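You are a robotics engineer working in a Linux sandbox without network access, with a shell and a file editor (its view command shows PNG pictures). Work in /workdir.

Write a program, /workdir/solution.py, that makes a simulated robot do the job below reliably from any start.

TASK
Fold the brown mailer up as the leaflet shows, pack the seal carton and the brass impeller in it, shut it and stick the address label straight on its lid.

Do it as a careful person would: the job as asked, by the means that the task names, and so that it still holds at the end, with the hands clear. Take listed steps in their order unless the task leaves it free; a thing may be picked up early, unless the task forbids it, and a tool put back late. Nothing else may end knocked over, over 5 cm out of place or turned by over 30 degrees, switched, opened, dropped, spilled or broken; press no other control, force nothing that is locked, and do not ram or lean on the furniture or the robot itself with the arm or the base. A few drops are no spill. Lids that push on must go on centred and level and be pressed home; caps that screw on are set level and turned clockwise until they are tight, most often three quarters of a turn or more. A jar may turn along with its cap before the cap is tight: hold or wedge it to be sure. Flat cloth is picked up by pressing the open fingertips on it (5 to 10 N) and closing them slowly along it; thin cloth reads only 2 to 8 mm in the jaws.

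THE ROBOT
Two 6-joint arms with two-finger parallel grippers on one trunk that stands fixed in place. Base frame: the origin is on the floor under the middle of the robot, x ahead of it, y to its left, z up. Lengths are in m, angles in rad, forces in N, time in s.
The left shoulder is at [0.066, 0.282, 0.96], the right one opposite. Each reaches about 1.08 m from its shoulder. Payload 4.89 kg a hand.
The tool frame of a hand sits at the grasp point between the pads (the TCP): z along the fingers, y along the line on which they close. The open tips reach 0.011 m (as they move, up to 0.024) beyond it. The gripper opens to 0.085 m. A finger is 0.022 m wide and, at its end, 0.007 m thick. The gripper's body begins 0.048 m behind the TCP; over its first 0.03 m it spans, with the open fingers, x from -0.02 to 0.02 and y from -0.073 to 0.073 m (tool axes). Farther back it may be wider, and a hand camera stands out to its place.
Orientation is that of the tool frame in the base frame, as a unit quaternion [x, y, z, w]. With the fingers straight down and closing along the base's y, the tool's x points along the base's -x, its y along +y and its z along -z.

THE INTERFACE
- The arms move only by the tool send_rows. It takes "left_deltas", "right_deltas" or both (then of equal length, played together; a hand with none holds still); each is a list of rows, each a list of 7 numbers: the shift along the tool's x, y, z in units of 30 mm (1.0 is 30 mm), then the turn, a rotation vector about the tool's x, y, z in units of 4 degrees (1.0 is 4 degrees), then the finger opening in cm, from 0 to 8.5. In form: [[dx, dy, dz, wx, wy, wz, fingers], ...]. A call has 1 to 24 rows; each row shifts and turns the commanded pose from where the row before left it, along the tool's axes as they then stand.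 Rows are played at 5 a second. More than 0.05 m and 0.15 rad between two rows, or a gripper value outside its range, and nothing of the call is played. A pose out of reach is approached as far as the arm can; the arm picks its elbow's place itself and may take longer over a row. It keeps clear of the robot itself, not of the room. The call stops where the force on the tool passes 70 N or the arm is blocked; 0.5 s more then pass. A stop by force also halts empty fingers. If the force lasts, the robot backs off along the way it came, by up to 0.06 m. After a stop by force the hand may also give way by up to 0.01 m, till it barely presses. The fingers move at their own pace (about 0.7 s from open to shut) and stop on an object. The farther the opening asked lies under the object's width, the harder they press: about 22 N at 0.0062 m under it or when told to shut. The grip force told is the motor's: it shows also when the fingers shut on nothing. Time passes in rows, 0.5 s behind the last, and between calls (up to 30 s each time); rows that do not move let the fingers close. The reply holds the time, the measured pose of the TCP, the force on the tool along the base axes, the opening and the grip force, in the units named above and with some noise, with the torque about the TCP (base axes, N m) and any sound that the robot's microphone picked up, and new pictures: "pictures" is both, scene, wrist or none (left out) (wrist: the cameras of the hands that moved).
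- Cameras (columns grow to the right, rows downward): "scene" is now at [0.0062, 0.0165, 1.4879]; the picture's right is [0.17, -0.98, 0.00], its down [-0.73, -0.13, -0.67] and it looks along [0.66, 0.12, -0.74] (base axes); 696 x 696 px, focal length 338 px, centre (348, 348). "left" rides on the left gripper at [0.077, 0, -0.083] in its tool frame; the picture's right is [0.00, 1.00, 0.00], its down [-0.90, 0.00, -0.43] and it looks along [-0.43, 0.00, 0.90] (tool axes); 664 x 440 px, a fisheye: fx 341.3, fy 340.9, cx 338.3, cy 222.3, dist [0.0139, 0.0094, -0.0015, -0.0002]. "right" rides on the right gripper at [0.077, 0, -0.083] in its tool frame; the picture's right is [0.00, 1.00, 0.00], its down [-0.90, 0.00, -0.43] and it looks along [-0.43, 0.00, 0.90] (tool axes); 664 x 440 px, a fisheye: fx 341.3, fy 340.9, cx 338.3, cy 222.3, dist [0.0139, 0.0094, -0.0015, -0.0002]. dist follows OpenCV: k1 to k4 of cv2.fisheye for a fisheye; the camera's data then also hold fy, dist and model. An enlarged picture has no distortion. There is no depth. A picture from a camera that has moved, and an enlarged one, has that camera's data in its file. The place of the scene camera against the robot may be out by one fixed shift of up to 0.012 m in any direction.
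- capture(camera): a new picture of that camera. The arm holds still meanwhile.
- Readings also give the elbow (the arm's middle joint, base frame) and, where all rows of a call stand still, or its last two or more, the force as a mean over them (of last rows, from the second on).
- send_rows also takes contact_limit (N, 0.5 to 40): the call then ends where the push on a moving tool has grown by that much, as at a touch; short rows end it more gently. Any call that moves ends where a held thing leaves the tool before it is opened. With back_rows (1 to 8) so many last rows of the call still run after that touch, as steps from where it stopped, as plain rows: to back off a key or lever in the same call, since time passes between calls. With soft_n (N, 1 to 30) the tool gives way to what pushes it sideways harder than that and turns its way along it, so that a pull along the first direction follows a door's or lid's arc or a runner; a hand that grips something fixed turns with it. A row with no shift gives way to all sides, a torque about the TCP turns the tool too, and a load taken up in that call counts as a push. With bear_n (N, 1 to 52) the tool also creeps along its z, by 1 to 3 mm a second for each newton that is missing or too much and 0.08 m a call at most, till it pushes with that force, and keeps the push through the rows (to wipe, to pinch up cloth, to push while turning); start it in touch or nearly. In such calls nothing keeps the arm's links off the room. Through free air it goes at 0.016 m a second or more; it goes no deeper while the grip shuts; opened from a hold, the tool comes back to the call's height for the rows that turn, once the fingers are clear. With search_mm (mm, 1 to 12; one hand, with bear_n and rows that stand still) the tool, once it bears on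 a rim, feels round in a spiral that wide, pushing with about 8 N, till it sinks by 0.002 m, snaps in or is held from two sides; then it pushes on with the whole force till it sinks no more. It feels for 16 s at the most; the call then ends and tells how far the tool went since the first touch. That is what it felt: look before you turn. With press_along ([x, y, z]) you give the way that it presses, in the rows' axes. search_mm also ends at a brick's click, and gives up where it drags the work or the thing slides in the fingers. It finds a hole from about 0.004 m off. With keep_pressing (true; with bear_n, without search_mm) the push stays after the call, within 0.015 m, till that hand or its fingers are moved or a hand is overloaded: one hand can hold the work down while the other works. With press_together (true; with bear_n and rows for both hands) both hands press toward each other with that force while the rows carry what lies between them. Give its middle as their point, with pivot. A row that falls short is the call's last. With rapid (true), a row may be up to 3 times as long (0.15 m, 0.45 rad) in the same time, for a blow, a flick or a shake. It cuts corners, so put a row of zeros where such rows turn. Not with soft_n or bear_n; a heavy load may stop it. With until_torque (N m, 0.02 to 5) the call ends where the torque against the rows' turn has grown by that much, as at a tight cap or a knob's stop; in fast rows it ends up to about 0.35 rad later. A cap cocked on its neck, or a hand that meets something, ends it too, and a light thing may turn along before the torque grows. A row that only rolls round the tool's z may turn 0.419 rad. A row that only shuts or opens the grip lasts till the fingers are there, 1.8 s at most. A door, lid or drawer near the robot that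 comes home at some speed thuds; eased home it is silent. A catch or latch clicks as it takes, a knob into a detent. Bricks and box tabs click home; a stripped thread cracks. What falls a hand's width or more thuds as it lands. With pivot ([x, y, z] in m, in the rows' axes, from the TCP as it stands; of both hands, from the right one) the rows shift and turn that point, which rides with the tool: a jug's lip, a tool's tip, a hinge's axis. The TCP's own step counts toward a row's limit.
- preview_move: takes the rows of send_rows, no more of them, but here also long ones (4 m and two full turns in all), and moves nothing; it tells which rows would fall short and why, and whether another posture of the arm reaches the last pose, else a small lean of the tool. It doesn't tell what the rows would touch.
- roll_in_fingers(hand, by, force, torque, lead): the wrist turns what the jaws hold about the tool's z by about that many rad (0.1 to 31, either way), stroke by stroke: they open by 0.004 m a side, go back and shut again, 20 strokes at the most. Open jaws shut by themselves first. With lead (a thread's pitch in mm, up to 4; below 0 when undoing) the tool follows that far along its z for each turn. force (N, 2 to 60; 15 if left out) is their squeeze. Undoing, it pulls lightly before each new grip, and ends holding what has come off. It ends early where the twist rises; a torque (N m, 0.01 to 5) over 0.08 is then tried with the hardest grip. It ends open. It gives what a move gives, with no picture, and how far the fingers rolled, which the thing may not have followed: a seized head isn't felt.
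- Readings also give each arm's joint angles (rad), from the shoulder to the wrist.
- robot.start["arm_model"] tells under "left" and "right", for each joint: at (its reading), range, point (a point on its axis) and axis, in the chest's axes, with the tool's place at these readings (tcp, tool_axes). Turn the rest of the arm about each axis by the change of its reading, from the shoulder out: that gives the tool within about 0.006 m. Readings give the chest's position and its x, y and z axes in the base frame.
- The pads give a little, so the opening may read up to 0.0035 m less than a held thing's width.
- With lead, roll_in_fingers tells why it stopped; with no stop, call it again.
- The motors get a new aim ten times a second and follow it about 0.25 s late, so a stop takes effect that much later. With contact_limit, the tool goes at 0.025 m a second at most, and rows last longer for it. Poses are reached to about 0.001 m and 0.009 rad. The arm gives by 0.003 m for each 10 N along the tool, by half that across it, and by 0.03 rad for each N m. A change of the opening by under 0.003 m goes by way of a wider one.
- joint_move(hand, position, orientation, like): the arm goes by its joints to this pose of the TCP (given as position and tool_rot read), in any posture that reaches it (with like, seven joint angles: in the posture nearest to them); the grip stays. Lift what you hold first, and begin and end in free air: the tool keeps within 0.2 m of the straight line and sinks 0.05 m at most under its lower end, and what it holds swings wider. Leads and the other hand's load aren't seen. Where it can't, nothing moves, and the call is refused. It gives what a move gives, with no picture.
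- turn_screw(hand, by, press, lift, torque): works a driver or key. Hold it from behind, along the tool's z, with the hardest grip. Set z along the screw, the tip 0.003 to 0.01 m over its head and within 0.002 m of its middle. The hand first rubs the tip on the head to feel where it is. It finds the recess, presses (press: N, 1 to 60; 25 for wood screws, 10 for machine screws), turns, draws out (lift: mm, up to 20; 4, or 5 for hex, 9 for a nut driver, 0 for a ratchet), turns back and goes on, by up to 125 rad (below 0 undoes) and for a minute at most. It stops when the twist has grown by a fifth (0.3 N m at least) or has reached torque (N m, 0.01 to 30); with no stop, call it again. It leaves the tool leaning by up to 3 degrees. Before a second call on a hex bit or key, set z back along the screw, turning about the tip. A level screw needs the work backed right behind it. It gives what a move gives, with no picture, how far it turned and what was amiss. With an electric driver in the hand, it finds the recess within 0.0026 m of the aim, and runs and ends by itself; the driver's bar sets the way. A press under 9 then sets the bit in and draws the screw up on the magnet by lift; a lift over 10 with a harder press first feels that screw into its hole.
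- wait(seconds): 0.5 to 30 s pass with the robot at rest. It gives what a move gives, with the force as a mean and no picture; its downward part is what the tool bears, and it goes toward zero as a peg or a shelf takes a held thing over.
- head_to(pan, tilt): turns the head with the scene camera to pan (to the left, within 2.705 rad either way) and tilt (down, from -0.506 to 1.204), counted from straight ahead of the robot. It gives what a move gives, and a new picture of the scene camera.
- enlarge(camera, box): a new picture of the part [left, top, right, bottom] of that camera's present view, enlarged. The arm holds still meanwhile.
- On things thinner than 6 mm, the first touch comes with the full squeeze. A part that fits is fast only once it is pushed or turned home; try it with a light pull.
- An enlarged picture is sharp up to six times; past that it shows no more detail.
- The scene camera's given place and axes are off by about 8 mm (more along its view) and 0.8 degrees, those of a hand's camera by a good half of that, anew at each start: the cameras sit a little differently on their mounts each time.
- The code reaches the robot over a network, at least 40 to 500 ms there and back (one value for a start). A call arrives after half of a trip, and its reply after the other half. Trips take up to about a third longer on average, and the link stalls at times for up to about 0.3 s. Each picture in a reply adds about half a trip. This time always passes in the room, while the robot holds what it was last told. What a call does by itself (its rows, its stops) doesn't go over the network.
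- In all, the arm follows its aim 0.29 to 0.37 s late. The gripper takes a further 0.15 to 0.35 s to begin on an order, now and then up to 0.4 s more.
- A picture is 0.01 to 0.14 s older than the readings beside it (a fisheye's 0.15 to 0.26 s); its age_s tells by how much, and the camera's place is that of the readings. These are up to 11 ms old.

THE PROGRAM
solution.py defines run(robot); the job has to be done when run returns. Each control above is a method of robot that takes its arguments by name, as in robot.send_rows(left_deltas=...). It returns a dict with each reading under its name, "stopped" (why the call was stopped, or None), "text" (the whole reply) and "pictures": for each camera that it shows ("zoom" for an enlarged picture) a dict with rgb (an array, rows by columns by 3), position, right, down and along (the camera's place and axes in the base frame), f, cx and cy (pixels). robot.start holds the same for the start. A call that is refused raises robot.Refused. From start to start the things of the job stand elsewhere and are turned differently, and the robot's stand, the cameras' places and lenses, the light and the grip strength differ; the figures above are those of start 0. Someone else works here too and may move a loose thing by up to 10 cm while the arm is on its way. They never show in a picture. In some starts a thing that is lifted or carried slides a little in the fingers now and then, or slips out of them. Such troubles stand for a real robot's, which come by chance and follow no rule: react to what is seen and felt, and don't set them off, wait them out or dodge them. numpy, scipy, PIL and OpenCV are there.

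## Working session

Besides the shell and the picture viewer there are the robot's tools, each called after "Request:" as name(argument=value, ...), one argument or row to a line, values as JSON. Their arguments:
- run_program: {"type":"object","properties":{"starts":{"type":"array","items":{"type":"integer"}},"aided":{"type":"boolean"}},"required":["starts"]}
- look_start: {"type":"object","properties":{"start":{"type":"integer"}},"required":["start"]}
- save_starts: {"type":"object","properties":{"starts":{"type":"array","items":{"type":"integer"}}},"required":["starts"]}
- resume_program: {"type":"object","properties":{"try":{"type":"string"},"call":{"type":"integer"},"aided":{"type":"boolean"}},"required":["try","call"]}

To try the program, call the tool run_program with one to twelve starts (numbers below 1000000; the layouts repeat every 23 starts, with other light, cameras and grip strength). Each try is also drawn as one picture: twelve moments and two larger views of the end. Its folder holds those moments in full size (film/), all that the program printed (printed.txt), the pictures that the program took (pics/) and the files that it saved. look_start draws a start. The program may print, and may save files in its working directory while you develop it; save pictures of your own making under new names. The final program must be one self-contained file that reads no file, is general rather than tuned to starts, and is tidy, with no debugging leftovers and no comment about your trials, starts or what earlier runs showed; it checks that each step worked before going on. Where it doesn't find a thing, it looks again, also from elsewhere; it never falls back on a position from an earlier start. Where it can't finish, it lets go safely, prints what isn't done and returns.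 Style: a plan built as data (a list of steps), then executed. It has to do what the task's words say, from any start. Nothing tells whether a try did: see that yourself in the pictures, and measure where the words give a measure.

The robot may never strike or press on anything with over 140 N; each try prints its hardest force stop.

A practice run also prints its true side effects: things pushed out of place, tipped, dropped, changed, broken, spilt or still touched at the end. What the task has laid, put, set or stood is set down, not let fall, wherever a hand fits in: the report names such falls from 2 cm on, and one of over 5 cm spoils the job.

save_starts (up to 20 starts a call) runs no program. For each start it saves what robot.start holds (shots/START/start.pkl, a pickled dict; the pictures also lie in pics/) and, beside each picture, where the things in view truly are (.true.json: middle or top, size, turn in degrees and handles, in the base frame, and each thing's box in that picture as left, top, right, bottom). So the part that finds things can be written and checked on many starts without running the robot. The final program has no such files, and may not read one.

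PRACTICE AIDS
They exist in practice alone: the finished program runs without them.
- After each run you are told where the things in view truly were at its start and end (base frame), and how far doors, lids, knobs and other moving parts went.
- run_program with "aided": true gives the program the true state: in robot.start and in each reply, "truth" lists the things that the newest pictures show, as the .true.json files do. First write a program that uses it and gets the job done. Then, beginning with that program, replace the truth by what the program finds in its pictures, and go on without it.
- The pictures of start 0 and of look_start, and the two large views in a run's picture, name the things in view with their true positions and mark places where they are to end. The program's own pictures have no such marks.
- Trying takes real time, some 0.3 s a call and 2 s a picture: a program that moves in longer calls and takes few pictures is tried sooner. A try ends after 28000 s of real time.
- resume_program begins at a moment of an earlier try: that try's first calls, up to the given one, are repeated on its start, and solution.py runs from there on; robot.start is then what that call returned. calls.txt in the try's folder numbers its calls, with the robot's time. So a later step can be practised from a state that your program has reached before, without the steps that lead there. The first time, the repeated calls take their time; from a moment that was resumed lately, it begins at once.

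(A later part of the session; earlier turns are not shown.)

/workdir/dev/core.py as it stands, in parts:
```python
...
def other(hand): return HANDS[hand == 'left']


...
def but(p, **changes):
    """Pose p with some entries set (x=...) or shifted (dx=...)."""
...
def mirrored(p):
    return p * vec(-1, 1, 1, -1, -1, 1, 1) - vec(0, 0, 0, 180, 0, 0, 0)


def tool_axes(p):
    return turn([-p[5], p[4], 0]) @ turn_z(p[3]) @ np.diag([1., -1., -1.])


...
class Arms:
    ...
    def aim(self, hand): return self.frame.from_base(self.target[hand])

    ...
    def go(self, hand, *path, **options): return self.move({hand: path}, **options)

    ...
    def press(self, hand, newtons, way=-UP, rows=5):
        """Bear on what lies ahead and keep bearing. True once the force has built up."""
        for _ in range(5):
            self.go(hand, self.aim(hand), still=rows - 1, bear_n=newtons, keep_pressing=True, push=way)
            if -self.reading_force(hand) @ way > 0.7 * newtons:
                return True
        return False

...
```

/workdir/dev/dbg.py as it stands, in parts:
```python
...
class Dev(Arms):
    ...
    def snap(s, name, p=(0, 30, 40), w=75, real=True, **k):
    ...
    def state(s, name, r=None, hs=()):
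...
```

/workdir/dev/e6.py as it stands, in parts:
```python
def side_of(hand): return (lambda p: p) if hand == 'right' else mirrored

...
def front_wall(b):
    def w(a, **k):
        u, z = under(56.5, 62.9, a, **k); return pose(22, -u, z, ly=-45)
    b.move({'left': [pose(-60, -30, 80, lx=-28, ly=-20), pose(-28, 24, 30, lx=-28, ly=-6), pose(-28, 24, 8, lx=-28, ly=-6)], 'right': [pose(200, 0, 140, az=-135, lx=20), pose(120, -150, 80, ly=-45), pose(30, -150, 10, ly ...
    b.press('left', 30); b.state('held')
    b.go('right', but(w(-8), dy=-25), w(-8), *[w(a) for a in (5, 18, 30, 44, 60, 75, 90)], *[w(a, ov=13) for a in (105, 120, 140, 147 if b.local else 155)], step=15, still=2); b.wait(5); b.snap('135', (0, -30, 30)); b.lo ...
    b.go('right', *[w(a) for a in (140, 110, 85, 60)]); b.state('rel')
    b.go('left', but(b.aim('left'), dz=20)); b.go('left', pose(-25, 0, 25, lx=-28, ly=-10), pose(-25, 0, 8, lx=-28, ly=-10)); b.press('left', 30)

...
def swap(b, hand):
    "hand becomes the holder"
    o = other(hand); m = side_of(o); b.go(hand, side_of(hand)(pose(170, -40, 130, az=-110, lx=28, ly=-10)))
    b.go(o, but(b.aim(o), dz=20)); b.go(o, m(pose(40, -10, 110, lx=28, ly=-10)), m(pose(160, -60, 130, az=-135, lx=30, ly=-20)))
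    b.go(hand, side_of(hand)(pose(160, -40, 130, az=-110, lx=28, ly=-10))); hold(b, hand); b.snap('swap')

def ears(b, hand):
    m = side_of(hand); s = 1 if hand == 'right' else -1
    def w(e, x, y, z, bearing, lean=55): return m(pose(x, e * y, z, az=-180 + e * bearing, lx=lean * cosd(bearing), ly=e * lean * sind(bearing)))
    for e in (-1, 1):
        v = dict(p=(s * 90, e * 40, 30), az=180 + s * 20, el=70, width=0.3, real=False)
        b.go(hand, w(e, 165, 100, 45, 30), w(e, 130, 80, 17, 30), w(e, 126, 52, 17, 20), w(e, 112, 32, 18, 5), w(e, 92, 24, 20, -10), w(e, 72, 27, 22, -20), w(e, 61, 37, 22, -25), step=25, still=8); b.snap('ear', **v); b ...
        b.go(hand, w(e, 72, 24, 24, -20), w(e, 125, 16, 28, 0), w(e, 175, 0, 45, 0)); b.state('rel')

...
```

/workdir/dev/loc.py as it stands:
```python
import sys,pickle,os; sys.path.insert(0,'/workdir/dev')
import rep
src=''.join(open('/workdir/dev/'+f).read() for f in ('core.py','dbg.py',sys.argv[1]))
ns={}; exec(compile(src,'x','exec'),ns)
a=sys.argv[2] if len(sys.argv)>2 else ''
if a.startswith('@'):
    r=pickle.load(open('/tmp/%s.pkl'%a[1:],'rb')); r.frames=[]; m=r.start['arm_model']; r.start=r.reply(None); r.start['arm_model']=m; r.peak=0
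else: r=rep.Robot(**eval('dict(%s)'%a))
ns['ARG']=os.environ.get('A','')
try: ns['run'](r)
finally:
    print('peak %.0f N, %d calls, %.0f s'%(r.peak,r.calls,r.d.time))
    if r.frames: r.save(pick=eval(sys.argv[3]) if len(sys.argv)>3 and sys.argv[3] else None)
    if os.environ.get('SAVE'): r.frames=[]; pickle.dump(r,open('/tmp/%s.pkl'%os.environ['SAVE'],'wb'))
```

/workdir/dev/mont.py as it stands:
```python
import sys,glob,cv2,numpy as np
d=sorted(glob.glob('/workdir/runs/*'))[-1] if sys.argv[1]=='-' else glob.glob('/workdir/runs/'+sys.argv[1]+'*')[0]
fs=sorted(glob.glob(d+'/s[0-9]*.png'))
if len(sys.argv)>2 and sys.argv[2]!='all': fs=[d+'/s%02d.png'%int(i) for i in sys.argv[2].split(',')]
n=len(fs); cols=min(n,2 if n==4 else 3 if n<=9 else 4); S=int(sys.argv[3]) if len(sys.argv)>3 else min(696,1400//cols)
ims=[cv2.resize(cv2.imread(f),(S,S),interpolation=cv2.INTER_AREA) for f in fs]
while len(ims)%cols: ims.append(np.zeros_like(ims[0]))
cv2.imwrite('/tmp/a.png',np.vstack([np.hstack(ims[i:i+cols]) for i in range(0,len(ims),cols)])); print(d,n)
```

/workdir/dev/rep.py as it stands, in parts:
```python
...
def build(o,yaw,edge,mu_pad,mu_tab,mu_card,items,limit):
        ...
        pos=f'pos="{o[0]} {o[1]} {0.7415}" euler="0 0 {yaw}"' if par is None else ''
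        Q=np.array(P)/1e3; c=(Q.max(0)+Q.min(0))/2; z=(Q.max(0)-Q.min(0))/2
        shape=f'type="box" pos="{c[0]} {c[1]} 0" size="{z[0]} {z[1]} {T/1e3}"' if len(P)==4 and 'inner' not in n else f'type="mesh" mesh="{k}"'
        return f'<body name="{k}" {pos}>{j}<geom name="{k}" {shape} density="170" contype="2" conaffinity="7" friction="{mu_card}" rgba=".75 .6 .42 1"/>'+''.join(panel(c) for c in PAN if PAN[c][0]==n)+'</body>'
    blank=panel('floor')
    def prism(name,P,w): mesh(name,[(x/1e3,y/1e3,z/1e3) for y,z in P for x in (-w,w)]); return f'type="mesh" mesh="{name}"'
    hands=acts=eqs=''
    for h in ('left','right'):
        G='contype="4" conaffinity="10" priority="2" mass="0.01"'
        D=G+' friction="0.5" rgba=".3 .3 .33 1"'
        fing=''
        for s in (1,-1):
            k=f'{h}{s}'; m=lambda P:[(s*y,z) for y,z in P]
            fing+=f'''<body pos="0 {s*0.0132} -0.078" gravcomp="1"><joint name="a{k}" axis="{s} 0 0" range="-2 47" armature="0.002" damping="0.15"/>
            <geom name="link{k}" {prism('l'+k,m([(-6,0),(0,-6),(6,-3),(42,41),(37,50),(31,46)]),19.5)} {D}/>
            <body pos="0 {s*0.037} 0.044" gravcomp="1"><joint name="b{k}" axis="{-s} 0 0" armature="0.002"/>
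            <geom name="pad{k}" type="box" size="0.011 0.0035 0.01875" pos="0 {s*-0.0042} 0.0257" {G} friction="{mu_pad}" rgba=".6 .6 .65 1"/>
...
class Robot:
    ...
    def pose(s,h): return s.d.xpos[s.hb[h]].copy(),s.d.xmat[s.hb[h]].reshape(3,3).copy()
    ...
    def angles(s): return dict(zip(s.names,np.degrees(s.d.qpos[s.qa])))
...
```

View /tmp/a.png

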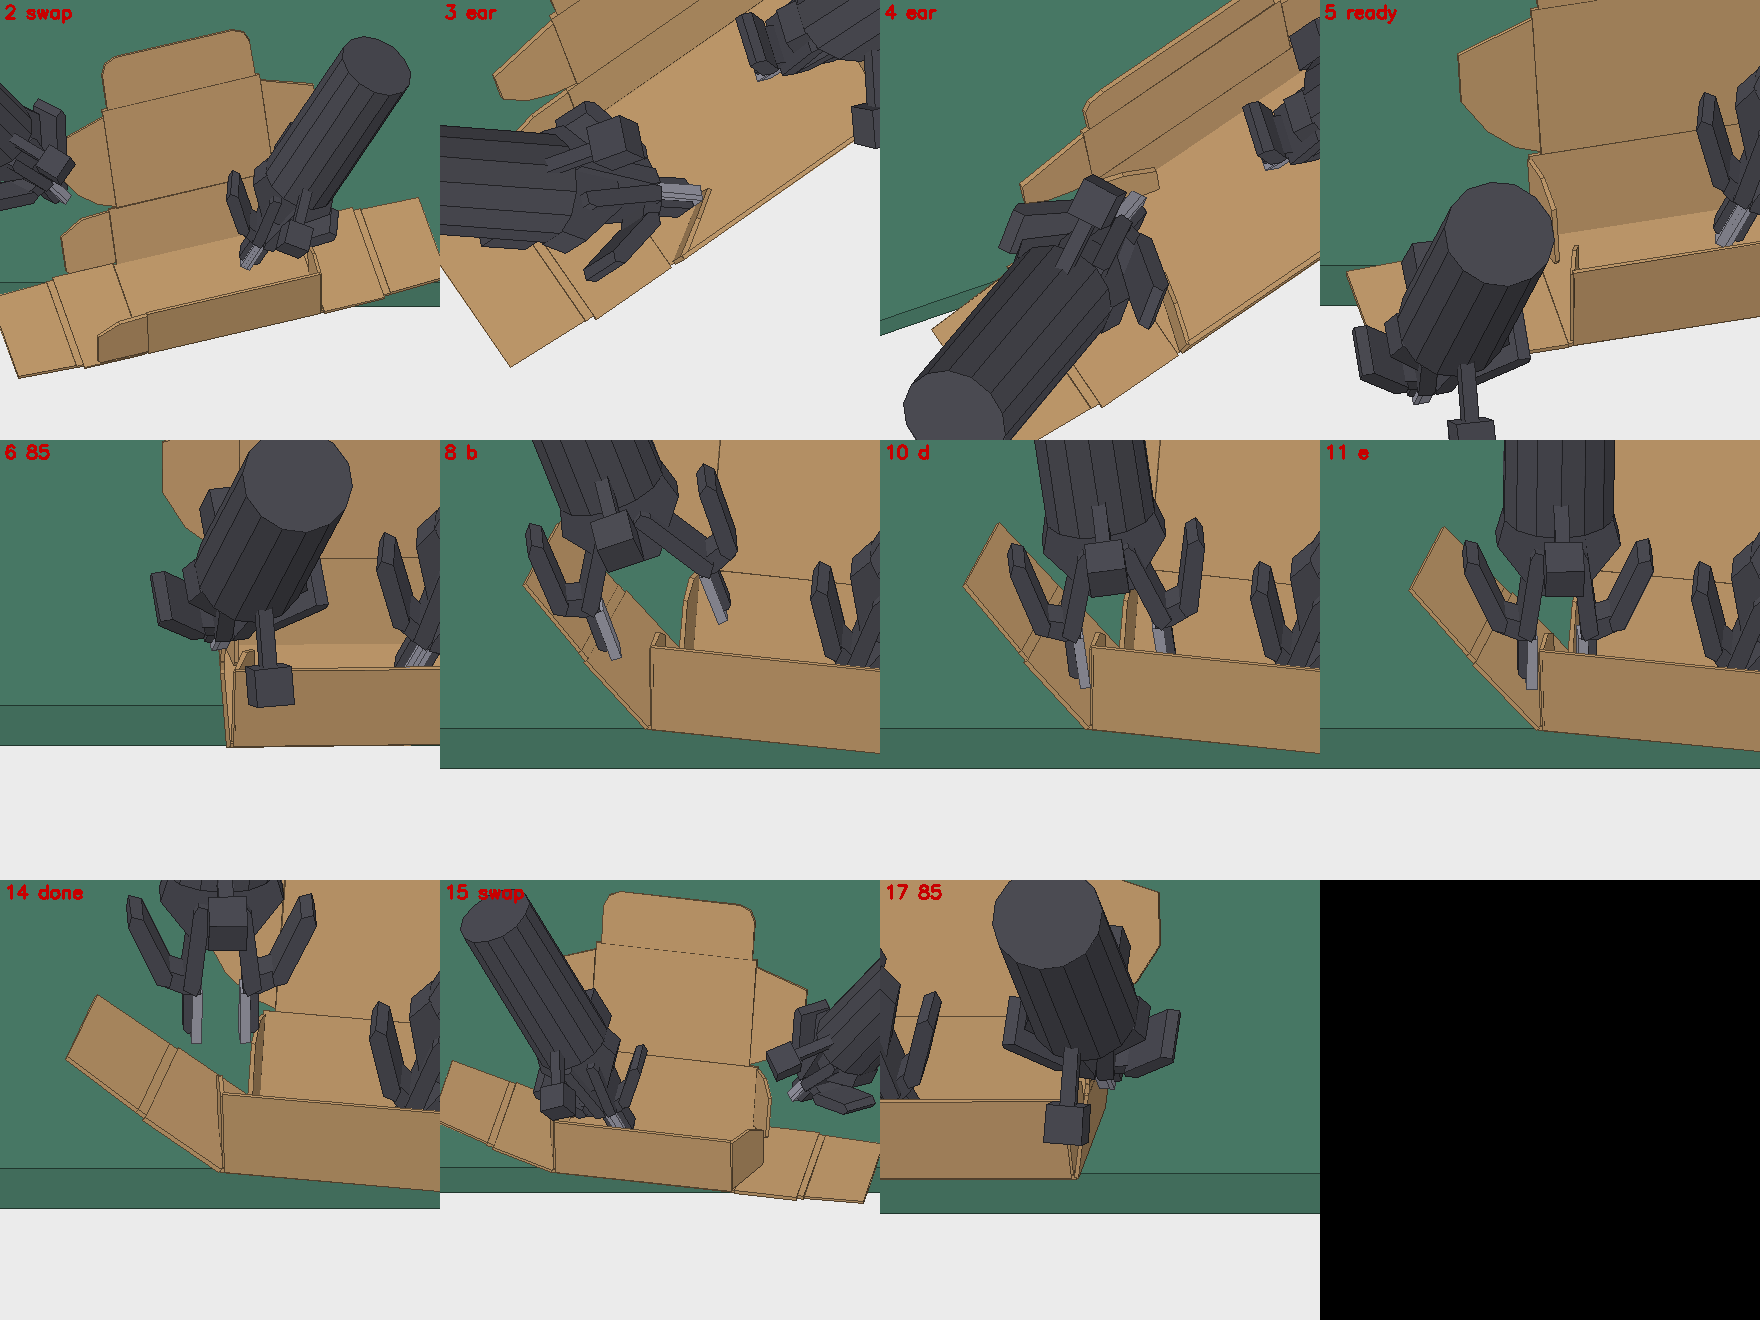

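```bash
cd /workdir/dev; python3 - <<'E'
s=open('rep.py').read()
s=s.replace('''G='contype="4" conaffinity="10" priority="2" mass="0.01"\'''','''G='contype="4" conaffinity="10" priority="2" mass="0.01"'+MARGIN''')
s=s.replace("T=1.5\n","T=1.5\nimport os\nMARGIN=' margin=\"0.005\" gap=\"0.005\"' if int(mujoco.__version__.split('.')[1])<9 else ' gap=\"0.005\"'\n")
a=s.index("            if getattr(s,'touch',None) is not None:"); z=s.index("    def angles(s)")
s=s[:a]+'''            if getattr(s,'touch',None) is not None:
                k=(m.geom_contype[d.contact.geom]==4).any(1)
                for (g1,g2),dist in zip(d.contact.geom[k],d.contact.dist[k]):
                    if m.geom_contype[g1]!=4: g1,g2=g2,g1
                    a,b=m.geom(g1).name,m.geom(g2).name
                    a=a.replace('left','L').replace('right','R').replace('-1','').replace('1','').replace('back','pad')+'>'+(''.join(w[0] for w in b.split('_')).upper() if '_' in b else b)
                    s.touch[a]=min(s.touch.get(a,9),max(0,dist*1000))
'''+s[z:]
s=s.replace("s.touch=set()","s.touch={}")
open('rep.py','w').write(s)
s=open('dbg.py').read()
s=s.replace("[' '.join(sorted(s.robot.touch))]","['| ' + ' '.join(k + (':%.0f' % v if v > 0.2 else '') for k, v in sorted(s.robot.touch.items()) if not k.endswith('>floor'))]").replace("s.robot.touch = set()","s.robot.touch = {}")
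open('dbg.py','w').write(s)
s=open('e6.py').read()
a=s.index('def hold('); z=s.index('def ears(')
s=s[:a]+'''HOLD = pose(8, 12, 8, az=-60, lx=15, ly=-26)
PARK = pose(190, -70, 130, az=-110, lx=20, ly=-15)
def along(p, d): return np.r_[p[:3] - tool_axes(p)[:, 2] * d, p[3:]]
def hold(b, hand):
    m = side_of(hand)
    b.go(hand, m(but(HOLD, x=30, y=-15, z=100)), m(along(HOLD, 30)), m(HOLD)); b.press(hand, 30)

def swap(b, hand):
    "hand becomes the holder"
    o = other(hand); m = side_of(o); b.go(hand, side_of(hand)(PARK))
    b.go(o, but(b.aim(o), dz=20)); b.go(o, m(but(HOLD, x=30, y=-15, z=100)), m(PARK)); b.state('off')
    hold(b, hand); b.snap('swap')

'''+s[z:]
s=s.replace("b.go('left', pose(-25, 0, 25, lx=-28, ly=-10), pose(-25, 0, 8, lx=-28, ly=-10)); b.press('left', 30)","b.go('right', but(PARK, y=-130, z=70)); b.go('left', mirrored(along(HOLD, 25)), mirrored(HOLD)); b.press('left', 30)")
open('e6.py','w').write(s)
E
python3 -c "import mujoco; print(mujoco.__version__)"; V=1 A=PBFE SAVE=s1 python3 loc.py e6.py "" | tail -22; V=1 A=xeusrXSR SAVE=s2 python3 loc.py e6.py @s1 "[1,2,3,4,5,7,9,10,13,14,16,24]"; cd ..;  cat dev/core.py dev/dbg.py dev/e6.py > solution.py
```

```text
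3.10.0
  c12 t25 #4 90 @[-0. -0.  1.] 0/0 BW=43 Lid=9 TF=2 | knuckleR>TF:1 linkR>TF:2 padR>TF
  c12 t25 up @[-0. -0.  1.] 0/0 BW=43 Lid=9 TF=2 R[ 53.9 192.3 131.2] F[ 0.3  0.2 -0.9] | 
  c13 t27 #5 90 @[-0. -0.  1.] 0/0 BW=85 Lid=8 TF=2 | knuckleR>TF:2 linkR>TF:3 padR>TF padR>lid:4
  c13 t27 up @[-0. -0.  1.] 0/0 BW=85 Lid=8 TF=2 R[ 54.3  65.8 180.1] F[ 0.4  0.5 -0.1] | 
  c14 t30 #6 95 @[-0. -0.  1.] 0/0 BW=92 Lid=5 RLW=2 | couplerR>RLW couplerR>TF:1 couplerR>lid knuckleR>TF:4 knuckleR>lid:4 padR>BW:0 padR>TF padR>lid
  c14 t30 95 @[-0. -0.  1.] 0/0 BW=92 Lid=5 RLW=2 R[45.4 62.2 53. ] F[ 0.6  1.1 -0.1] | 
  c15 t31 128 @[-0. -0.  1.] 0/0 BW=121 R[45.1 37.  45.5] F[1.7 2.2 0.9] | couplerR>RLW couplerR>lid:1 padR>BW padR>lid
  c16 t33 over @[ 0. -2.  1.] -1/0 BW=141 LBE=-14 RBE=-14 R[45.7 20.3 35.7] F[ 1.4 20.4 20.4] | couplerR>RLW:1 couplerR>lid:1 padR>BW padR>lid:0 sboxL>lid
  c17 t38 #7 135 @[ 0. -2.  1.] -1/0 BW=141 LBE=-15 RBE=-15 | padR>BW padR>lid:4 sboxL>lid
over t=38 L[-10.9  -0.6  12.9] F[ 0.4 -2.  33.3] R[45.6 19.7 35.8] F[ 1.  17.5 20.6] 
  c19 t42 #8 rel @[ 0. -2.  1.] -1/0 BW=84 | couplerR>RLW couplerR>lid:1 padR>BW padR>lid:1 sboxL>lid
  c21 t49 held @[-2. -1.  1.] 0/0 BW=81 | padL>top:3 sboxL>LLW sboxL>lid:2
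  c23 t58 #9 135 @[-2. -0.  1.] 0/0 BW=81 FW=136 LFE=-8 RFE=-8 | padL>top:3 padR>FW sboxL>LLW sboxL>lid:2
over t=58 L[-30.1  23.7   6. ] F[ 0.7  2.3 34.1] R[ 21.1 -29.6  29. ] F[  0.5 -20.3  23.5] 
  c24 t60 rel @[-2. -0.  1.] 0/0 BW=81 FW=81 | padL>top:3 padR>FW sboxL>LLW:0 sboxL>lid:2
  c31 t75 #10 ear @[-0. -0.  1.] -0/0 BW=81 FW=74 RFE=149 | couplerL>FW padL>top:3 padR>RFE sboxL>LLW:1 sboxL>lid:3
  c31 t75 ear @[-0. -0.  1.] -0/0 BW=81 FW=74 RFE=149 | 
  c32 t77 rel @[-0. -0.  1.] -0/0 BW=81 FW=74 RFE=87 | padR>RFE
  c33 t83 #11 ear @[-0. -0.  1.] -0/0 BW=75 FW=74 RBE=149 RFE=92 | couplerR>RFE padR>RBE
  c33 t83 ear @[-0. -0.  1.] -0/0 BW=75 FW=74 RBE=149 RFE=92 | 
  c34 t85 rel @[-0. -0.  1.] -0/0 BW=75 FW=74 RBE=86 RFE=87 | couplerR>RFE knuckleR>RFE:5 padR>RBE
peak 40 N, 32 calls, 85 s
  c0 t85 #1 start @[-3. -1.  1.] -1/0 BW=75 FW=74 RBE=86 RFE=87 | 
  c3 t91 off @[-0. -0.  1.] 0/0 BW=75 FW=74 RBE=85 RFE=86 | 
  c5 t96 #2 swap @[-0. -0.  1.] -0/0 BW=74 FW=73 RBE=85 RFE=86 | 
  c8 t105 #3 ear @[-0. -0.  1.] 0/0 BW=74 FW=73 LFE=151 RBE=85 RFE=86 | couplerR>FW padL>LFE
  c8 t105 ear @[-0. -0.  1.] 0/0 BW=74 FW=73 LFE=151 RBE=85 RFE=86 | 
  c9 t107 rel @[-0. -0.  1.] 0/0 BW=74 FW=73 LFE=88 RBE=85 RFE=86 | padL>LFE
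  c10 t112 #4 ear @[-0. -0.  1.] 0/0 BW=75 FW=73 LBE=149 LFE=92 RBE=85 RFE=86 | couplerL>LFE padL>LBE
  c10 t112 ear @[-0. -0.  1.] 0/0 BW=75 FW=73 LBE=149 LFE=92 RBE=85 RFE=86 | 
  c11 t114 rel @[-0. -0.  1.] -0/0 BW=75 FW=73 LBE=86 LFE=88 RBE=85 RFE=86 | couplerL>LFE knuckleL>LFE:5 padL>LBE
  c12 t118 back @[-0. -0.  1.] -0/0 BW=92 FW=73 LBE=86 LFE=88 Lid=4 RBE=85 RFE=86 L[-55.2  52.8 179.7] F[-0.4  0.4 -0.2] | knuckleL>TF:3 linkL>TF:4 padL>TF padL>lid:4
  c13 t123 rel @[-0. -0.  1.] 0/0 BW=84 FW=73 LBE=85 LFE=87 RBE=84 RFE=85 | knuckleL>TF:4 padL>TF padL>lid:4
  c14 t124 front @[-0. -0.  1.] -0/0 BW=84 FW=87 LBE=85 LFE=87 RBE=84 RFE=85 L[-45.3 -69.3  46.5] F[ -1.5 -10.6   5.4] | couplerR>FW padL>FW
  c15 t125 rel @[-0. -0.  1.] -0/0 BW=84 FW=81 LBE=85 LFE=87 RBE=84 RFE=85 | couplerR>FW padL>FW
  c16 t127 #5 ready @[-0. -0.  1.] -0/0 BW=84 FW=81 LBE=85 LFE=87 RBE=84 RFE=85 | couplerR>FW:3
  c17 t131 #6 85 @[-0.  0.  1.] -0/0 BW=83 FW=81 LBE=89 LFE=88 LIW=3 LOW=84 LWT=4 RBE=84 RFE=85 | couplerL>LIW:3 couplerR>FW:3 knuckleL>LIW:1 linkL>LIW padL>LIW
  c18 t133 #7 a @[-0.  0.  1.] -0/0 BW=83 FW=81 LBE=89 LFE=89 LIW=4 LOW=89 LWT=4 RBE=84 RFE=85 | couplerR>FW:3 knuckleL>LIW linkL>LIW:1 padL>LIW
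  c19 t135 #8 b @[-0.  0.  1.] -0/0 BW=83 FW=80 LBE=93 LFE=92 LIW=10 LOW=91 LWT=59 RBE=84 RFE=85 | couplerR>FW:3 couplerR>LIW:1 padL>LIW
  c20 t136 #9 c @[-0.  0.  1.] -0/0 BW=83 FW=81 LBE=90 LFE=91 LIW=23 LOW=90 LWT=74 RBE=84 RFE=85 | couplerR>FW:3 couplerR>LIW:1 padL>LIW
  c20 t136 c @[-0.  0.  1.] -0/0 BW=83 FW=81 LBE=90 LFE=91 LIW=23 LOW=90 LWT=74 RBE=84 RFE=85 L[-74.6   0.5  54.3] F[-1.3 -0.   3.4] g62.3 | 
  c21 t137 #10 d @[-0.  0.  1.] -0/0 BW=83 FW=81 LBE=90 LFE=95 LIW=39 LOW=90 LWT=84 RBE=84 RFE=85 | couplerR>FW:3 padL>LBE:4 padL>LIW padL>LOW
  c21 t137 d @[-0.  0.  1.] -0/0 BW=83 FW=81 LBE=90 LFE=95 LIW=39 LOW=90 LWT=84 RBE=84 RFE=85 L[-72.9   0.5  39. ] F[ 0.1 -0.   3.9] g48.6 | 
  c22 t139 #11 e @[-0.  0.  1.] -0/0 BW=83 FW=82 LBE=95 LFE=95 LIW=62 LOW=91 LWT=84 RBE=84 RFE=85 | couplerR>FW:2 padL>LBE:3 padL>LIW padL>LOW padL>LWT:2
e t=139 L[-78.9   0.5  34.7] F[-3.7  0.2  5.9] g30.5 
  c23 t140 loose @[0. 0. 1.] -0/0 BW=83 FW=82 LBE=90 LFE=92 LIW=92 LOW=90 LWT=84 RBE=84 RFE=85 L[-88.2   0.3  30.2] F[-1.2  0.1  4.5] g12.2 | couplerR>FW:2 knuckleL>LOW:4 knuckleL>LWT:4 padL>LBE:3 padL>LFE:4 padL>LIW padL>LOW padL>LWT:1
  !! sound: a click
  c24 t142 #12 pinch @[0. 0. 1.] -0/0 BW=83 FW=82 LBE=90 LFE=91 LIW=96 LOW=90 LWT=84 RBE=84 RFE=85 | couplerR>FW:2 knuckleL>LIW:4 knuckleL>LOW:4 knuckleL>LWT:4 padL>LBE:3 padL>LFE:3 padL>LIW padL>LOW padL>LWT:1
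pinch t=142 L[-89.3   0.3  30.4] F[-6.2 -0.1  4.9] g9.6 
  c25 t144 #13 down @[0. 0. 1.] -0/0 BW=83 FW=82 LBE=90 LFE=90 LIW=91 LOW=90 LWT=90 RBE=84 RFE=85 | couplerR>FW:2 knuckleL>LIW:2 knuckleL>LOW:2 knuckleL>LWT:3 linkL>LIW:5 linkL>LOW:5 padL>LBE:3 padL>LFE:3 padL>LIW padL>LOW padL>LWT:1
down t=144 L[-89.3   0.3  28. ] F[-6.9 -0.1 16.4] g9.6 
  c27 t146 #14 done @[11.  0.  1.] -0/0 BW=80 FW=79 LBE=99 LFE=99 LIW=114 LOW=64 LWT=68 RBE=83 RFE=84 | couplerR>FW:1 knuckleL>LIW:2 knuckleL>LOW:1 knuckleL>LWT:2 linkL>LIW:4 linkL>LOW:4 linkL>LWT:4 padL>LBE padL>LFE padL>LIW padL>LOW padL>LWT padR>top:2
  c30 t151 off @[-0.  0.  1.] -0/0 BW=80 FW=79 LBE=99 LFE=99 LIW=114 LOW=62 LWT=68 RBE=83 RFE=84 | couplerR>FW:5
  c32 t156 #15 swap @[-0.  0.  1.] -0/0 BW=80 FW=79 LBE=99 LFE=99 LIW=114 LOW=62 LWT=68 RBE=83 RFE=84 | 
  c33 t159 #16 ready @[0. 0. 1.] -0/0 BW=80 FW=79 LBE=99 LFE=99 LIW=113 LOW=62 LWT=68 RBE=83 RFE=84 | linkR>RIW:5
  c34 t162 #17 85 @[0. 0. 1.] 0/0 BW=79 FW=78 LBE=99 LFE=99 LIW=113 LOW=62 LWT=68 RBE=88 RFE=88 RIW=3 ROW=83 RWT=4 | couplerR>RIW:2 couplerR>RWT:4 knuckleR>RIW:2 linkR>RIW padR>RIW
  c35 t164 #18 a @[0. 0. 1.] 0/0 BW=79 FW=78 LBE=99 LFE=99 LIW=113 LOW=62 LWT=68 RBE=89 RFE=89 RIW=4 ROW=89 RWT=4 | knuckleR>RIW linkR>RIW:1 padR>RIW
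  c36 t166 #19 b @[0. 0. 1.] 0/0 BW=79 FW=78 LBE=99 LFE=99 LIW=113 LOW=62 LWT=68 RBE=103 RFE=101 RIW=10 ROW=92 RWT=55 | couplerL>RIW padR>RIW
  c37 t167 #20 c @[0. 0. 1.] 0/0 BW=79 FW=78 LBE=99 LFE=99 LIW=113 LOW=62 LWT=68 RBE=98 RFE=98 RIW=27 ROW=92 RWT=69 | couplerL>RIW padR>RIW
  c37 t167 c @[0. 0. 1.] 0/0 BW=79 FW=78 LBE=99 LFE=99 LIW=113 LOW=62 LWT=68 RBE=98 RFE=98 RIW=27 ROW=92 RWT=69 R[76.3  0.1 55.4] F[ 1.7 -0.4  4. ] g62.4 | 
  c38 t169 #21 d @[0. 0. 1.] 0/0 BW=79 FW=78 LBE=99 LFE=99 LIW=113 LOW=62 LWT=68 RBE=91 RFE=91 RIW=51 ROW=88 RWT=74 | padR>RIW padR>ROW:0
  c38 t169 d @[0. 0. 1.] 0/0 BW=79 FW=78 LBE=99 LFE=99 LIW=113 LOW=62 LWT=68 RBE=91 RFE=91 RIW=51 ROW=88 RWT=74 R[74.6  0.1 40. ] F[-0.3 -0.1  3.7] g48.6 | 
  c39 t170 #22 e @[0. 0. 1.] 0/0 BW=79 FW=79 LBE=99 LFE=99 LIW=113 LOW=62 LWT=68 RBE=93 RFE=93 RIW=78 ROW=90 RWT=70 | couplerL>FW:5 padR>RBE:5 padR>RFE:5 padR>RIW padR>ROW padR>RWT:1
e t=170 R[80.   0.1 35.4] F[ 0.9 -0.1  4.8] g29.5 
  c40 t172 loose @[0. 0. 1.] 0/0 BW=79 FW=79 LBE=99 LFE=99 LIW=113 LOW=62 LWT=68 RBE=89 RFE=90 RIW=107 ROW=89 RWT=69 R[89.2  0.3 31.7] F[-1.6 -0.3  6.2] g12.7 | couplerL>FW:5 knuckleR>RWT:5 padR>RBE:4 padR>RFE:4 padR>RIW padR>ROW padR>RWT:1
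  !! sound: a click
  c41 t173 #23 pinch @[0. 0. 1.] 0/0 BW=80 FW=79 LBE=99 LFE=99 LIW=113 LOW=61 LWT=68 RBE=90 RFE=90 RIW=114 ROW=90 RWT=66 | couplerL>FW:5 knuckleR>RIW:3 knuckleR>RWT:4 padR>RBE:3 padR>RFE:3 padR>RIW padR>ROW padR>RWT:1
pinch t=173 R[90.3  0.3 31.3] F[ 3.8 -0.2  4.8] g9.0 
  c42 t175 #24 down @[0. 0. 1.] 0/0 BW=80 FW=80 LBE=99 LFE=99 LIW=113 LOW=61 LWT=68 RBE=90 RFE=90 RIW=114 ROW=90 RWT=67 | couplerL>FW:4 knuckleR>RIW:2 knuckleR>ROW:4 knuckleR>RWT:3 linkR>RIW:4 padR>RBE:3 padR>RFE:3 padR>RIW padR>ROW padR>RWT:1
down t=175 R[90.3  0.3 30.3] F[ 3.6 -0.  21.4] g9.0 
  c44 t177 #25 done @[0. 0. 1.] 0/0 BW=80 FW=80 LBE=99 LFE=99 LIW=113 LOW=61 LWT=69 RBE=90 RFE=90 RIW=112 ROW=90 RWT=66 | couplerL>FW:4 knuckleR>RIW:2 knuckleR>ROW:2 knuckleR>RWT:3 linkR>RIW:4 linkR>ROW:5 linkR>RWT:5 padR>RBE:3 padR>RFE:3 padR>RIW padR>ROW
peak 42 N, 76 calls, 178 s
```

```bash
cd /workdir/dev; sed -i 's/^HOLD = .*/HOLD = pose(16, 22, 8, az=-70, lx=10, ly=-28)/' e6.py; python3 - <<'E'
s=open('e6.py').read()
s=s.replace("step=25, still=8); b.snap('ear', **v); b.state('ear')","step=25, still=4); b.state('ear')")
s=s.replace("m(but(HOLD, x=30, y=-15, z=100))","m(but(HOLD, x=30, y=-10, z=100))")
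open('e6.py','w').write(s)
E
cd ..;  cat dev/core.py dev/dbg.py dev/e6.py > solution.py
```

```text
(no output)
```

Request:
resume_program(
  try="017_start0",
  call=1,
  aided=true,
)

```text
start 0: the program crashed; ended at 180 s after 82 calls; force stops 1, the hardest at 91 N; side effects: ml box is still touched; picture: runs/018_start0/film.png
truly, at the start (base frame, m): brown mailer middle [0.724, 0.101, 0.741], turned -103.0 degrees; seal carton middle [0.834, -0.19, 0.749], turned -50.0 degrees; brown mailer inside top [0.728, 0.1, 0.743], turned -103.0 degrees; brass impeller middle [0.728, -0.191, 0.749], turned 21.0 degrees; address label middle [0.857, 0.378, 0.815], turned -76.0 degrees; brown mailer left front ear middle [0.666, 0.233, 0.741], turned to -0.0 degrees (shut 90.0, open 0.0); brown mailer left inner wall middle [0.769, 0.29, 0.741], turned to 0.0 degrees (shut 90.0, open 0.0); brown mailer left wall top middle [0.761, 0.257, 0.741], turned to 0.0 degrees (shut 90.0, open 0.0); brown mailer left outer wall middle [0.753, 0.223, 0.741], turned to -0.0 degrees (shut 90.0, open 0.0); brown mailer front wall middle [0.639, 0.122, 0.741], turned to 0.0 degrees (shut 90.0, open 0.0); label feeder middle [0.891, 0.387, 0.777], turned -76.0 degrees; brown mailer left back ear middle [0.835, 0.193, 0.741], turned to 0.0 degrees (shut 90.0, open 0.0); brown mailer right inner wall middle [0.679, -0.088, 0.741], turned to 0.0 degrees (shut 90.0, open 0.0); brown mailer right wall top middle [0.687, -0.054, 0.741], turned to 0.0 degrees (shut 90.0, open 0.0); brown mailer right front ear middle [0.613, 0.009, 0.741], turned to -0.0 degrees (shut 90.0, open 0.0); brown mailer right outer wall middle [0.695, -0.02, 0.741], turned to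 -0.0 degrees (shut 90.0, open 0.0)
truly, at the end (base frame, m): brown mailer middle [0.628, 0.087, 0.741], turned -82.0 degrees; seal carton middle [0.834, -0.19, 0.749], turned -50.0 degrees; brown mailer inside top [0.632, 0.088, 0.743], turned -82.0 degrees; brass impeller middle [0.728, -0.191, 0.749], turned 21.0 degrees; address label middle [0.857, 0.378, 0.815], turned -76.0 degrees; brown mailer back wall middle [0.691, 0.096, 0.773], turned to 78.5 degrees (shut 90.0, open 0.0); brown mailer left back ear middle [0.653, 0.186, 0.776], turned to 80.9 degrees (shut 90.0, open 0.0); brown mailer right inner wall middle [0.657, -0.105, 0.742], turned to -0.1 degrees (shut 90.0, open 0.0); brown mailer front wall middle [0.562, 0.078, 0.771], turned to 70.2 degrees (shut 90.0, open 0.0); brown mailer right wall top middle [0.652, -0.071, 0.742], turned to -0.1 degrees (shut 90.0, open 0.0); brown mailer left outer wall middle [0.612, 0.202, 0.764], turned to 44.4 degrees (shut 90.0, open 0.0); brown mailer left front ear middle [0.57, 0.179, 0.778], turned to 67.5 degrees (shut 90.0, open 0.0); brown mailer right outer wall middle [0.647, -0.036, 0.742], turned to 0.2 degrees (shut 90.0, open 0.0); brown mailer lid middle [0.707, 0.099, 0.857], turned to 1.1 degrees (shut 90.0, open 0.0); brown mailer right back ear middle [0.68, 0.0, 0.776], turned to 80.0 degrees (shut 90.0, open 0.0); brown mailer left wall top middle [0.608, 0.225, 0.789], turned to 40.4 degrees (shut 90.0, open 0.0)
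truly, parts that move: brown mailer left front ear turns from 90 (shut) to 0 (open) degrees: -0 at the start, -55.4 to 99.1 on the way, 67.5 at the end; brown mailer left inner wall turns from 90 (shut) to 0 (open) degrees: 0 at the start, 0 to 13.4 on the way, 1.4 at the end; brown mailer left wall top turns from 90 (shut) to 0 (open) degrees: 0 at the start, 0 to 71.1 on the way, 40.4 at the end; brown mailer left outer wall turns from 90 (shut) to 0 (open) degrees: -0 at the start, -0 to 92.7 on the way, 44.4 at the end; brown mailer front wall turns from 90 (shut) to 0 (open) degrees: 0 at the start, -1.2 to 154.2 on the way, 70.2 at the end; brown mailer left back ear turns from 90 (shut) to 0 (open) degrees: 0 at the start, -16.6 to 153.8 on the way, 80.9 at the end; brown mailer right inner wall turns from 90 (shut) to 0 (open) degrees: 0 at the start, -0.1 to 0 on the way, -0.1 at the end; brown mailer right wall top turns from 90 (shut) to 0 (open) degrees: 0 at the start, -0.1 to 0 on the way, -0.1 at the end
E=81
  c76 t170 off @[0. 0. 1.] 0/0 LBE=81 LFE=68 LOW=45 LWT=40 RFE=81
  c79 t175 #13 swap @[ 1. -0.  1.] 0/0 BW=78 FW=70 LBE=81 LFE=68 LOW=45 LWT=40 RBE=80 RFE=81
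  !! stops so far: 1, the hardest at 91 N | stopped in row 4 (right hand): the force on the tool passed its limit at 91 N (the readings are from after the stop); the commanded pose is now the measured one
Traceback (most recent call last):
  File "solution.py", line 333, in run
    {'P': lambda: pull(b, Frame(622, 90)), 'B': lambda: back_wall(b), 'F': lambda: front_wall(b), 'E': lambda: (b.go(h, side_of(h)(pose(130, -120, 60, az=-135, lx=30, ly=-30))), ears(b, h)),
    ~~~~~~~~~~~~~~~~~~~~~~~~~~~~~~~~~~~~~~~~~~~~~~~~~~~~~~~~~~~~~~~~~~~~~~~~~~~~~~~~~~~~~~~~~~~~~~~~~~~~~~~~~~~~~~~~~~~~~~~~~~~~~~~~~~~~~~~~~~~~~~~~~~~~~~~~~~~~~~~~~~~~~~~~~~~~~~~~~~~~~~~~~~
  File "solution.py", line 334, in <lambda>
    'S': lambda: raise_side(b, h), 'C': lambda: crease_side(b, h), 'U': lambda: upright(b, h), 'R': lambda: roll(b, h), 'X': lambda: swap(b, other(h))}[c.upper()](); b.frame = b.true
                 ~~~~~~~~~~^^^^^^
  File "solution.py", line 280, in raise_side
    b.go(hand, *[w(a, 22) for a in (0, 12, 25, 40, 55, 70, 87)], step=20); b.snap('85', **v)
    ~~~~^^^^^^^^^^^^^^^^^^^^^^^^^^^^^^^^^^^^^^^^^^^^^^^^^^^^^^^^^^^^^^^^^
  File "solution.py", line 147, in go
    def go(self, hand, *path, **options): return self.move({hand: path}, **options)
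                                                 ~~~~~~~~~^^^^^^^^^^^^^^^^^^^^^^^^^
  File "solution.py", line 127, in move
    stopped = self.send(**{h + '_deltas': r[i:i + 24] for h, r in rows.items()}, **options)['stopped']
              ~~~~~~~~~^^^^^^^^^^^^^^^^^^^^^^^^^^^^^^^^^^^^^^^^^^^^^^^^^^^^^^^^^^^^^^^^^^^^
  File "solution.py", line 179, in send
    if s.bad > getattr(s, 'allow', 0): raise Failed('blocked')
                                       ^^^^^^^^^^^^^^^^^^^^^^^
<run_path>.Failed: blocked
```

```bash
cd /workdir; head -n -42 runs/018_start0/printed.txt
```

```text
  c6 t12 #1 pulled @[0. 0. 2.] 0/0
  c9 t18 #2 tilt @[-1. -2.  7.] 0/15
  c10 t20 in @[-1. -3.  7.] 0/14
  c11 t23 over @[-1. -3.  5.] 1/12
  c13 t26 held @[-1. -2.  1.] 1/0 BW=10 Lid=8
  c14 t28 up @[-1. -2.  1.] 1/0 BW=43 Lid=11 TF=2 R[ 51.7 191.1 134.3] F[-0.3  2.3 -0.6]
  c15 t30 up @[-1. -2.  1.] 1/0 BW=84 Lid=9 TF=2 R[ 53.8  65.4 178.2] F[-0.1  0.5 -0.3]
  c16 t32 95 @[-1. -2.  1.] 1/0 BW=91 Lid=5 RLW=4 R[46.4 63.5 48.6] F[0.7 1.3 0.7]
  c17 t34 128 @[-1. -2.  1.] 1/0 BW=122 R[44.1 35.6 46.1] F[-0.7  2.5  1.1]
  c18 t36 over @[-1. -2.  1.] 1/0 BW=142 LBE=-15 RBE=-15 R[44.4 20.8 34.9] F[-0.1  8.9  6.7]
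  c20 t42 #3 135 @[-1. -2.  1.] 1/0 BW=142 LBE=-17 RBE=-17
over t=42 L[-11.3   2.2  12.6] F[-1.4 -3.1 28.6] R[44.6 20.4 34.8] F[0.2 7.1 6. ] 
  c23 t47 #4 rel @[-1. -2.  1.] 1/0 BW=81 LBE=-5 RBE=-5
  c25 t54 held @[-4. -4.  1.] -1/0 BW=80 LBE=-5 RBE=-5
  c28 t64 #5 135 @[-4.  0.  1.] 1/0 BW=80 FW=154 LBE=-5 LFE=-55 RBE=-5 RFE=-55
over t=64 L[-29.3  28.5   4.4] F[-0.6  2.6 30.2] R[ 21.8 -20.5  23.9] F[  2.5 -11.8  13.5] 
  c29 t66 rel @[-4.  0.  1.] 1/0 BW=80 FW=89 LBE=-5 LFE=-26 RBE=-5 RFE=-26
  c36 t81 ear @[-4.  3.  1.] -2/0 BW=78 FW=80 LBE=-5 LFE=-26 RBE=-5 RFE=150
  c37 t83 rel @[-4.  3.  1.] -2/0 BW=78 FW=80 LBE=-5 LFE=-26 RBE=-5 RFE=81
  c38 t88 ear @[-4.  3.  1.] -2/0 BW=73 FW=80 LBE=-5 RBE=148 RFE=89
  c39 t90 rel @[-4.  3.  1.] -2/0 BW=73 FW=80 LBE=-5 LFE=-26 RBE=80 RFE=81
  c42 t97 off @[0. 0. 1.] 0/0 LFE=-26 RBE=80 RFE=81
  c45 t101 #6 swap @[0. 0. 1.] 0/0 BW=73 FW=80 LBE=-5 LFE=-26 RBE=80 RFE=81
  c48 t110 ear @[13.  4.  1.] 9/0 BW=72 FW=88 LBE=-5 LFE=11 RBE=80 RFE=81
  c49 t112 rel @[13.  4.  1.] 9/0 BW=72 FW=88 LBE=-5 LFE=11 RBE=80 RFE=81
  c50 t117 ear @[13.  4.  1.] 9/0 BW=68 FW=88 LBE=154 LFE=11 RBE=80 RFE=81
  c51 t119 rel @[13.  4.  1.] 9/0 BW=68 FW=88 LBE=81 LFE=11 RBE=80 RFE=81
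  c52 t122 back @[-1.  0.  1.] 0/0 BW=92 FW=88 LBE=81 Lid=4 RBE=80 RFE=81 L[-53.3  52.  180.8] F[ 0.2 -0.   0.6]
  c53 t127 rel @[-1.  0.  1.] 0/0 BW=82 FW=88 LBE=81 LFE=11 RBE=80 RFE=81
  c54 t129 front @[-1.  0.  1.] 0/0 BW=82 FW=91 LBE=81 LFE=11 RBE=80 RFE=81 L[-44.4 -65.4  47.2] F[ 0.8 -0.4 -0.2]
```

```bash
cd /workdir; tail -42 runs/018_start0/printed.txt | head -18; grep -n "" runs/018_start0/calls.txt | sed -n '20,32p'; python3 dev/mont.py - 3,4,5,6,7,8,9,10,12 440
```

```text
  c55 t130 rel @[-1.  0.  1.] 0/0 BW=82 FW=90 LBE=81 LFE=11 RBE=80 RFE=81
  c58 t136 #7 85 @[0. 1. 1.] -1/0 BW=79 FW=56 LBE=88 LFE=86 LIW=5 LOW=85 LWT=6 RBE=80 RFE=81
  c61 t140 #8 b @[-1.  0.  1.] 0/0 BW=79 FW=63 LBE=103 LFE=99 LIW=13 LOW=93 LWT=44 RBE=80 RFE=81
  c62 t142 c @[-1.  0.  1.] 0/0 BW=79 FW=64 LBE=88 LFE=87 LIW=11 LOW=86 LWT=57 RBE=80 RFE=81 L[-72.8   0.2  56.6] F[-0.1  1.1  5.6] g70.0
  c63 t144 d @[-1.  0.  1.] 0/0 BW=79 FW=64 LBE=88 LFE=87 LIW=11 LOW=84 LWT=58 RBE=80 RFE=81 L[-73.3   0.9  44. ] F[-6.9 -1.1 11.2] g69.1
  c65 t146 #9 e @[-1.  0.  1.] 0/0 BW=79 FW=64 LBE=88 LFE=86 LIW=11 LOW=84 LWT=59 RBE=80 RFE=81
e t=146 L[-80.2   1.3  43.8] F[-11.1  -2.8  21.2] g71.9 
  c66 t148 loose @[-1.  0.  1.] 0/0 BW=79 FW=65 LBE=86 LFE=83 LIW=11 LOW=77 LWT=68 RBE=80 RFE=81 L[-86.7   1.   40.2] F[ 2.3  2.4 19.1] g71.9
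  c68 t154 #10 pinch @[-1.  0.  1.] 0/0 BW=79 FW=65 LBE=86 LFE=83 LIW=11 LOW=77 LWT=69 RBE=80 RFE=81
pinch t=154 L[-87.4   0.6  40. ] F[ 1.3  2.4 19.7] g71.9 
  c70 t156 #11 down @[-1.  0.  1.] 0/0 BW=79 FW=65 LBE=86 LFE=83 LIW=10 LOW=76 LWT=71 RBE=80 RFE=81
down t=156 L[-87.1   1.5  38.7] F[-2.6 -3.8 30.9] g71.9 
  c73 t164 #12 done @[-1.  0.  1.] 0/0 BW=79 FW=67 LBE=84 LFE=80 LIW=6 LOW=71 LWT=62 RBE=80 RFE=81
  c76 t170 off @[0. 0. 1.] 0/0 LBE=81 LFE=68 LOW=45 LWT=40 RFE=81
  c79 t175 #13 swap @[ 1. -0.  1.] 0/0 BW=78 FW=70 LBE=81 LFE=68 LOW=45 LWT=40 RBE=80 RFE=81
  !! stops so far: 1, the hardest at 91 N | stopped in row 4 (right hand): the force on the tool passed its limit at 91 N (the readings are from after the stop); the commanded pose is now the measured one
Traceback (most recent call last):
20:20 35.9 s send_rows
21:21 41.5 s wait
22:22 41.6 s enlarge
23:23 44.5 s send_rows
24:24 46.7 s send_rows
25:25 46.8 s enlarge
26:26 52.4 s send_rows
27:27 54.1 s send_rows
28:28 58.9 s send_rows
29:29 64.5 s wait
30:30 64.5 s enlarge
31:31 66.2 s send_rows
32:32 67.1 s send_rows
/workdir/runs/018_start0 9
```

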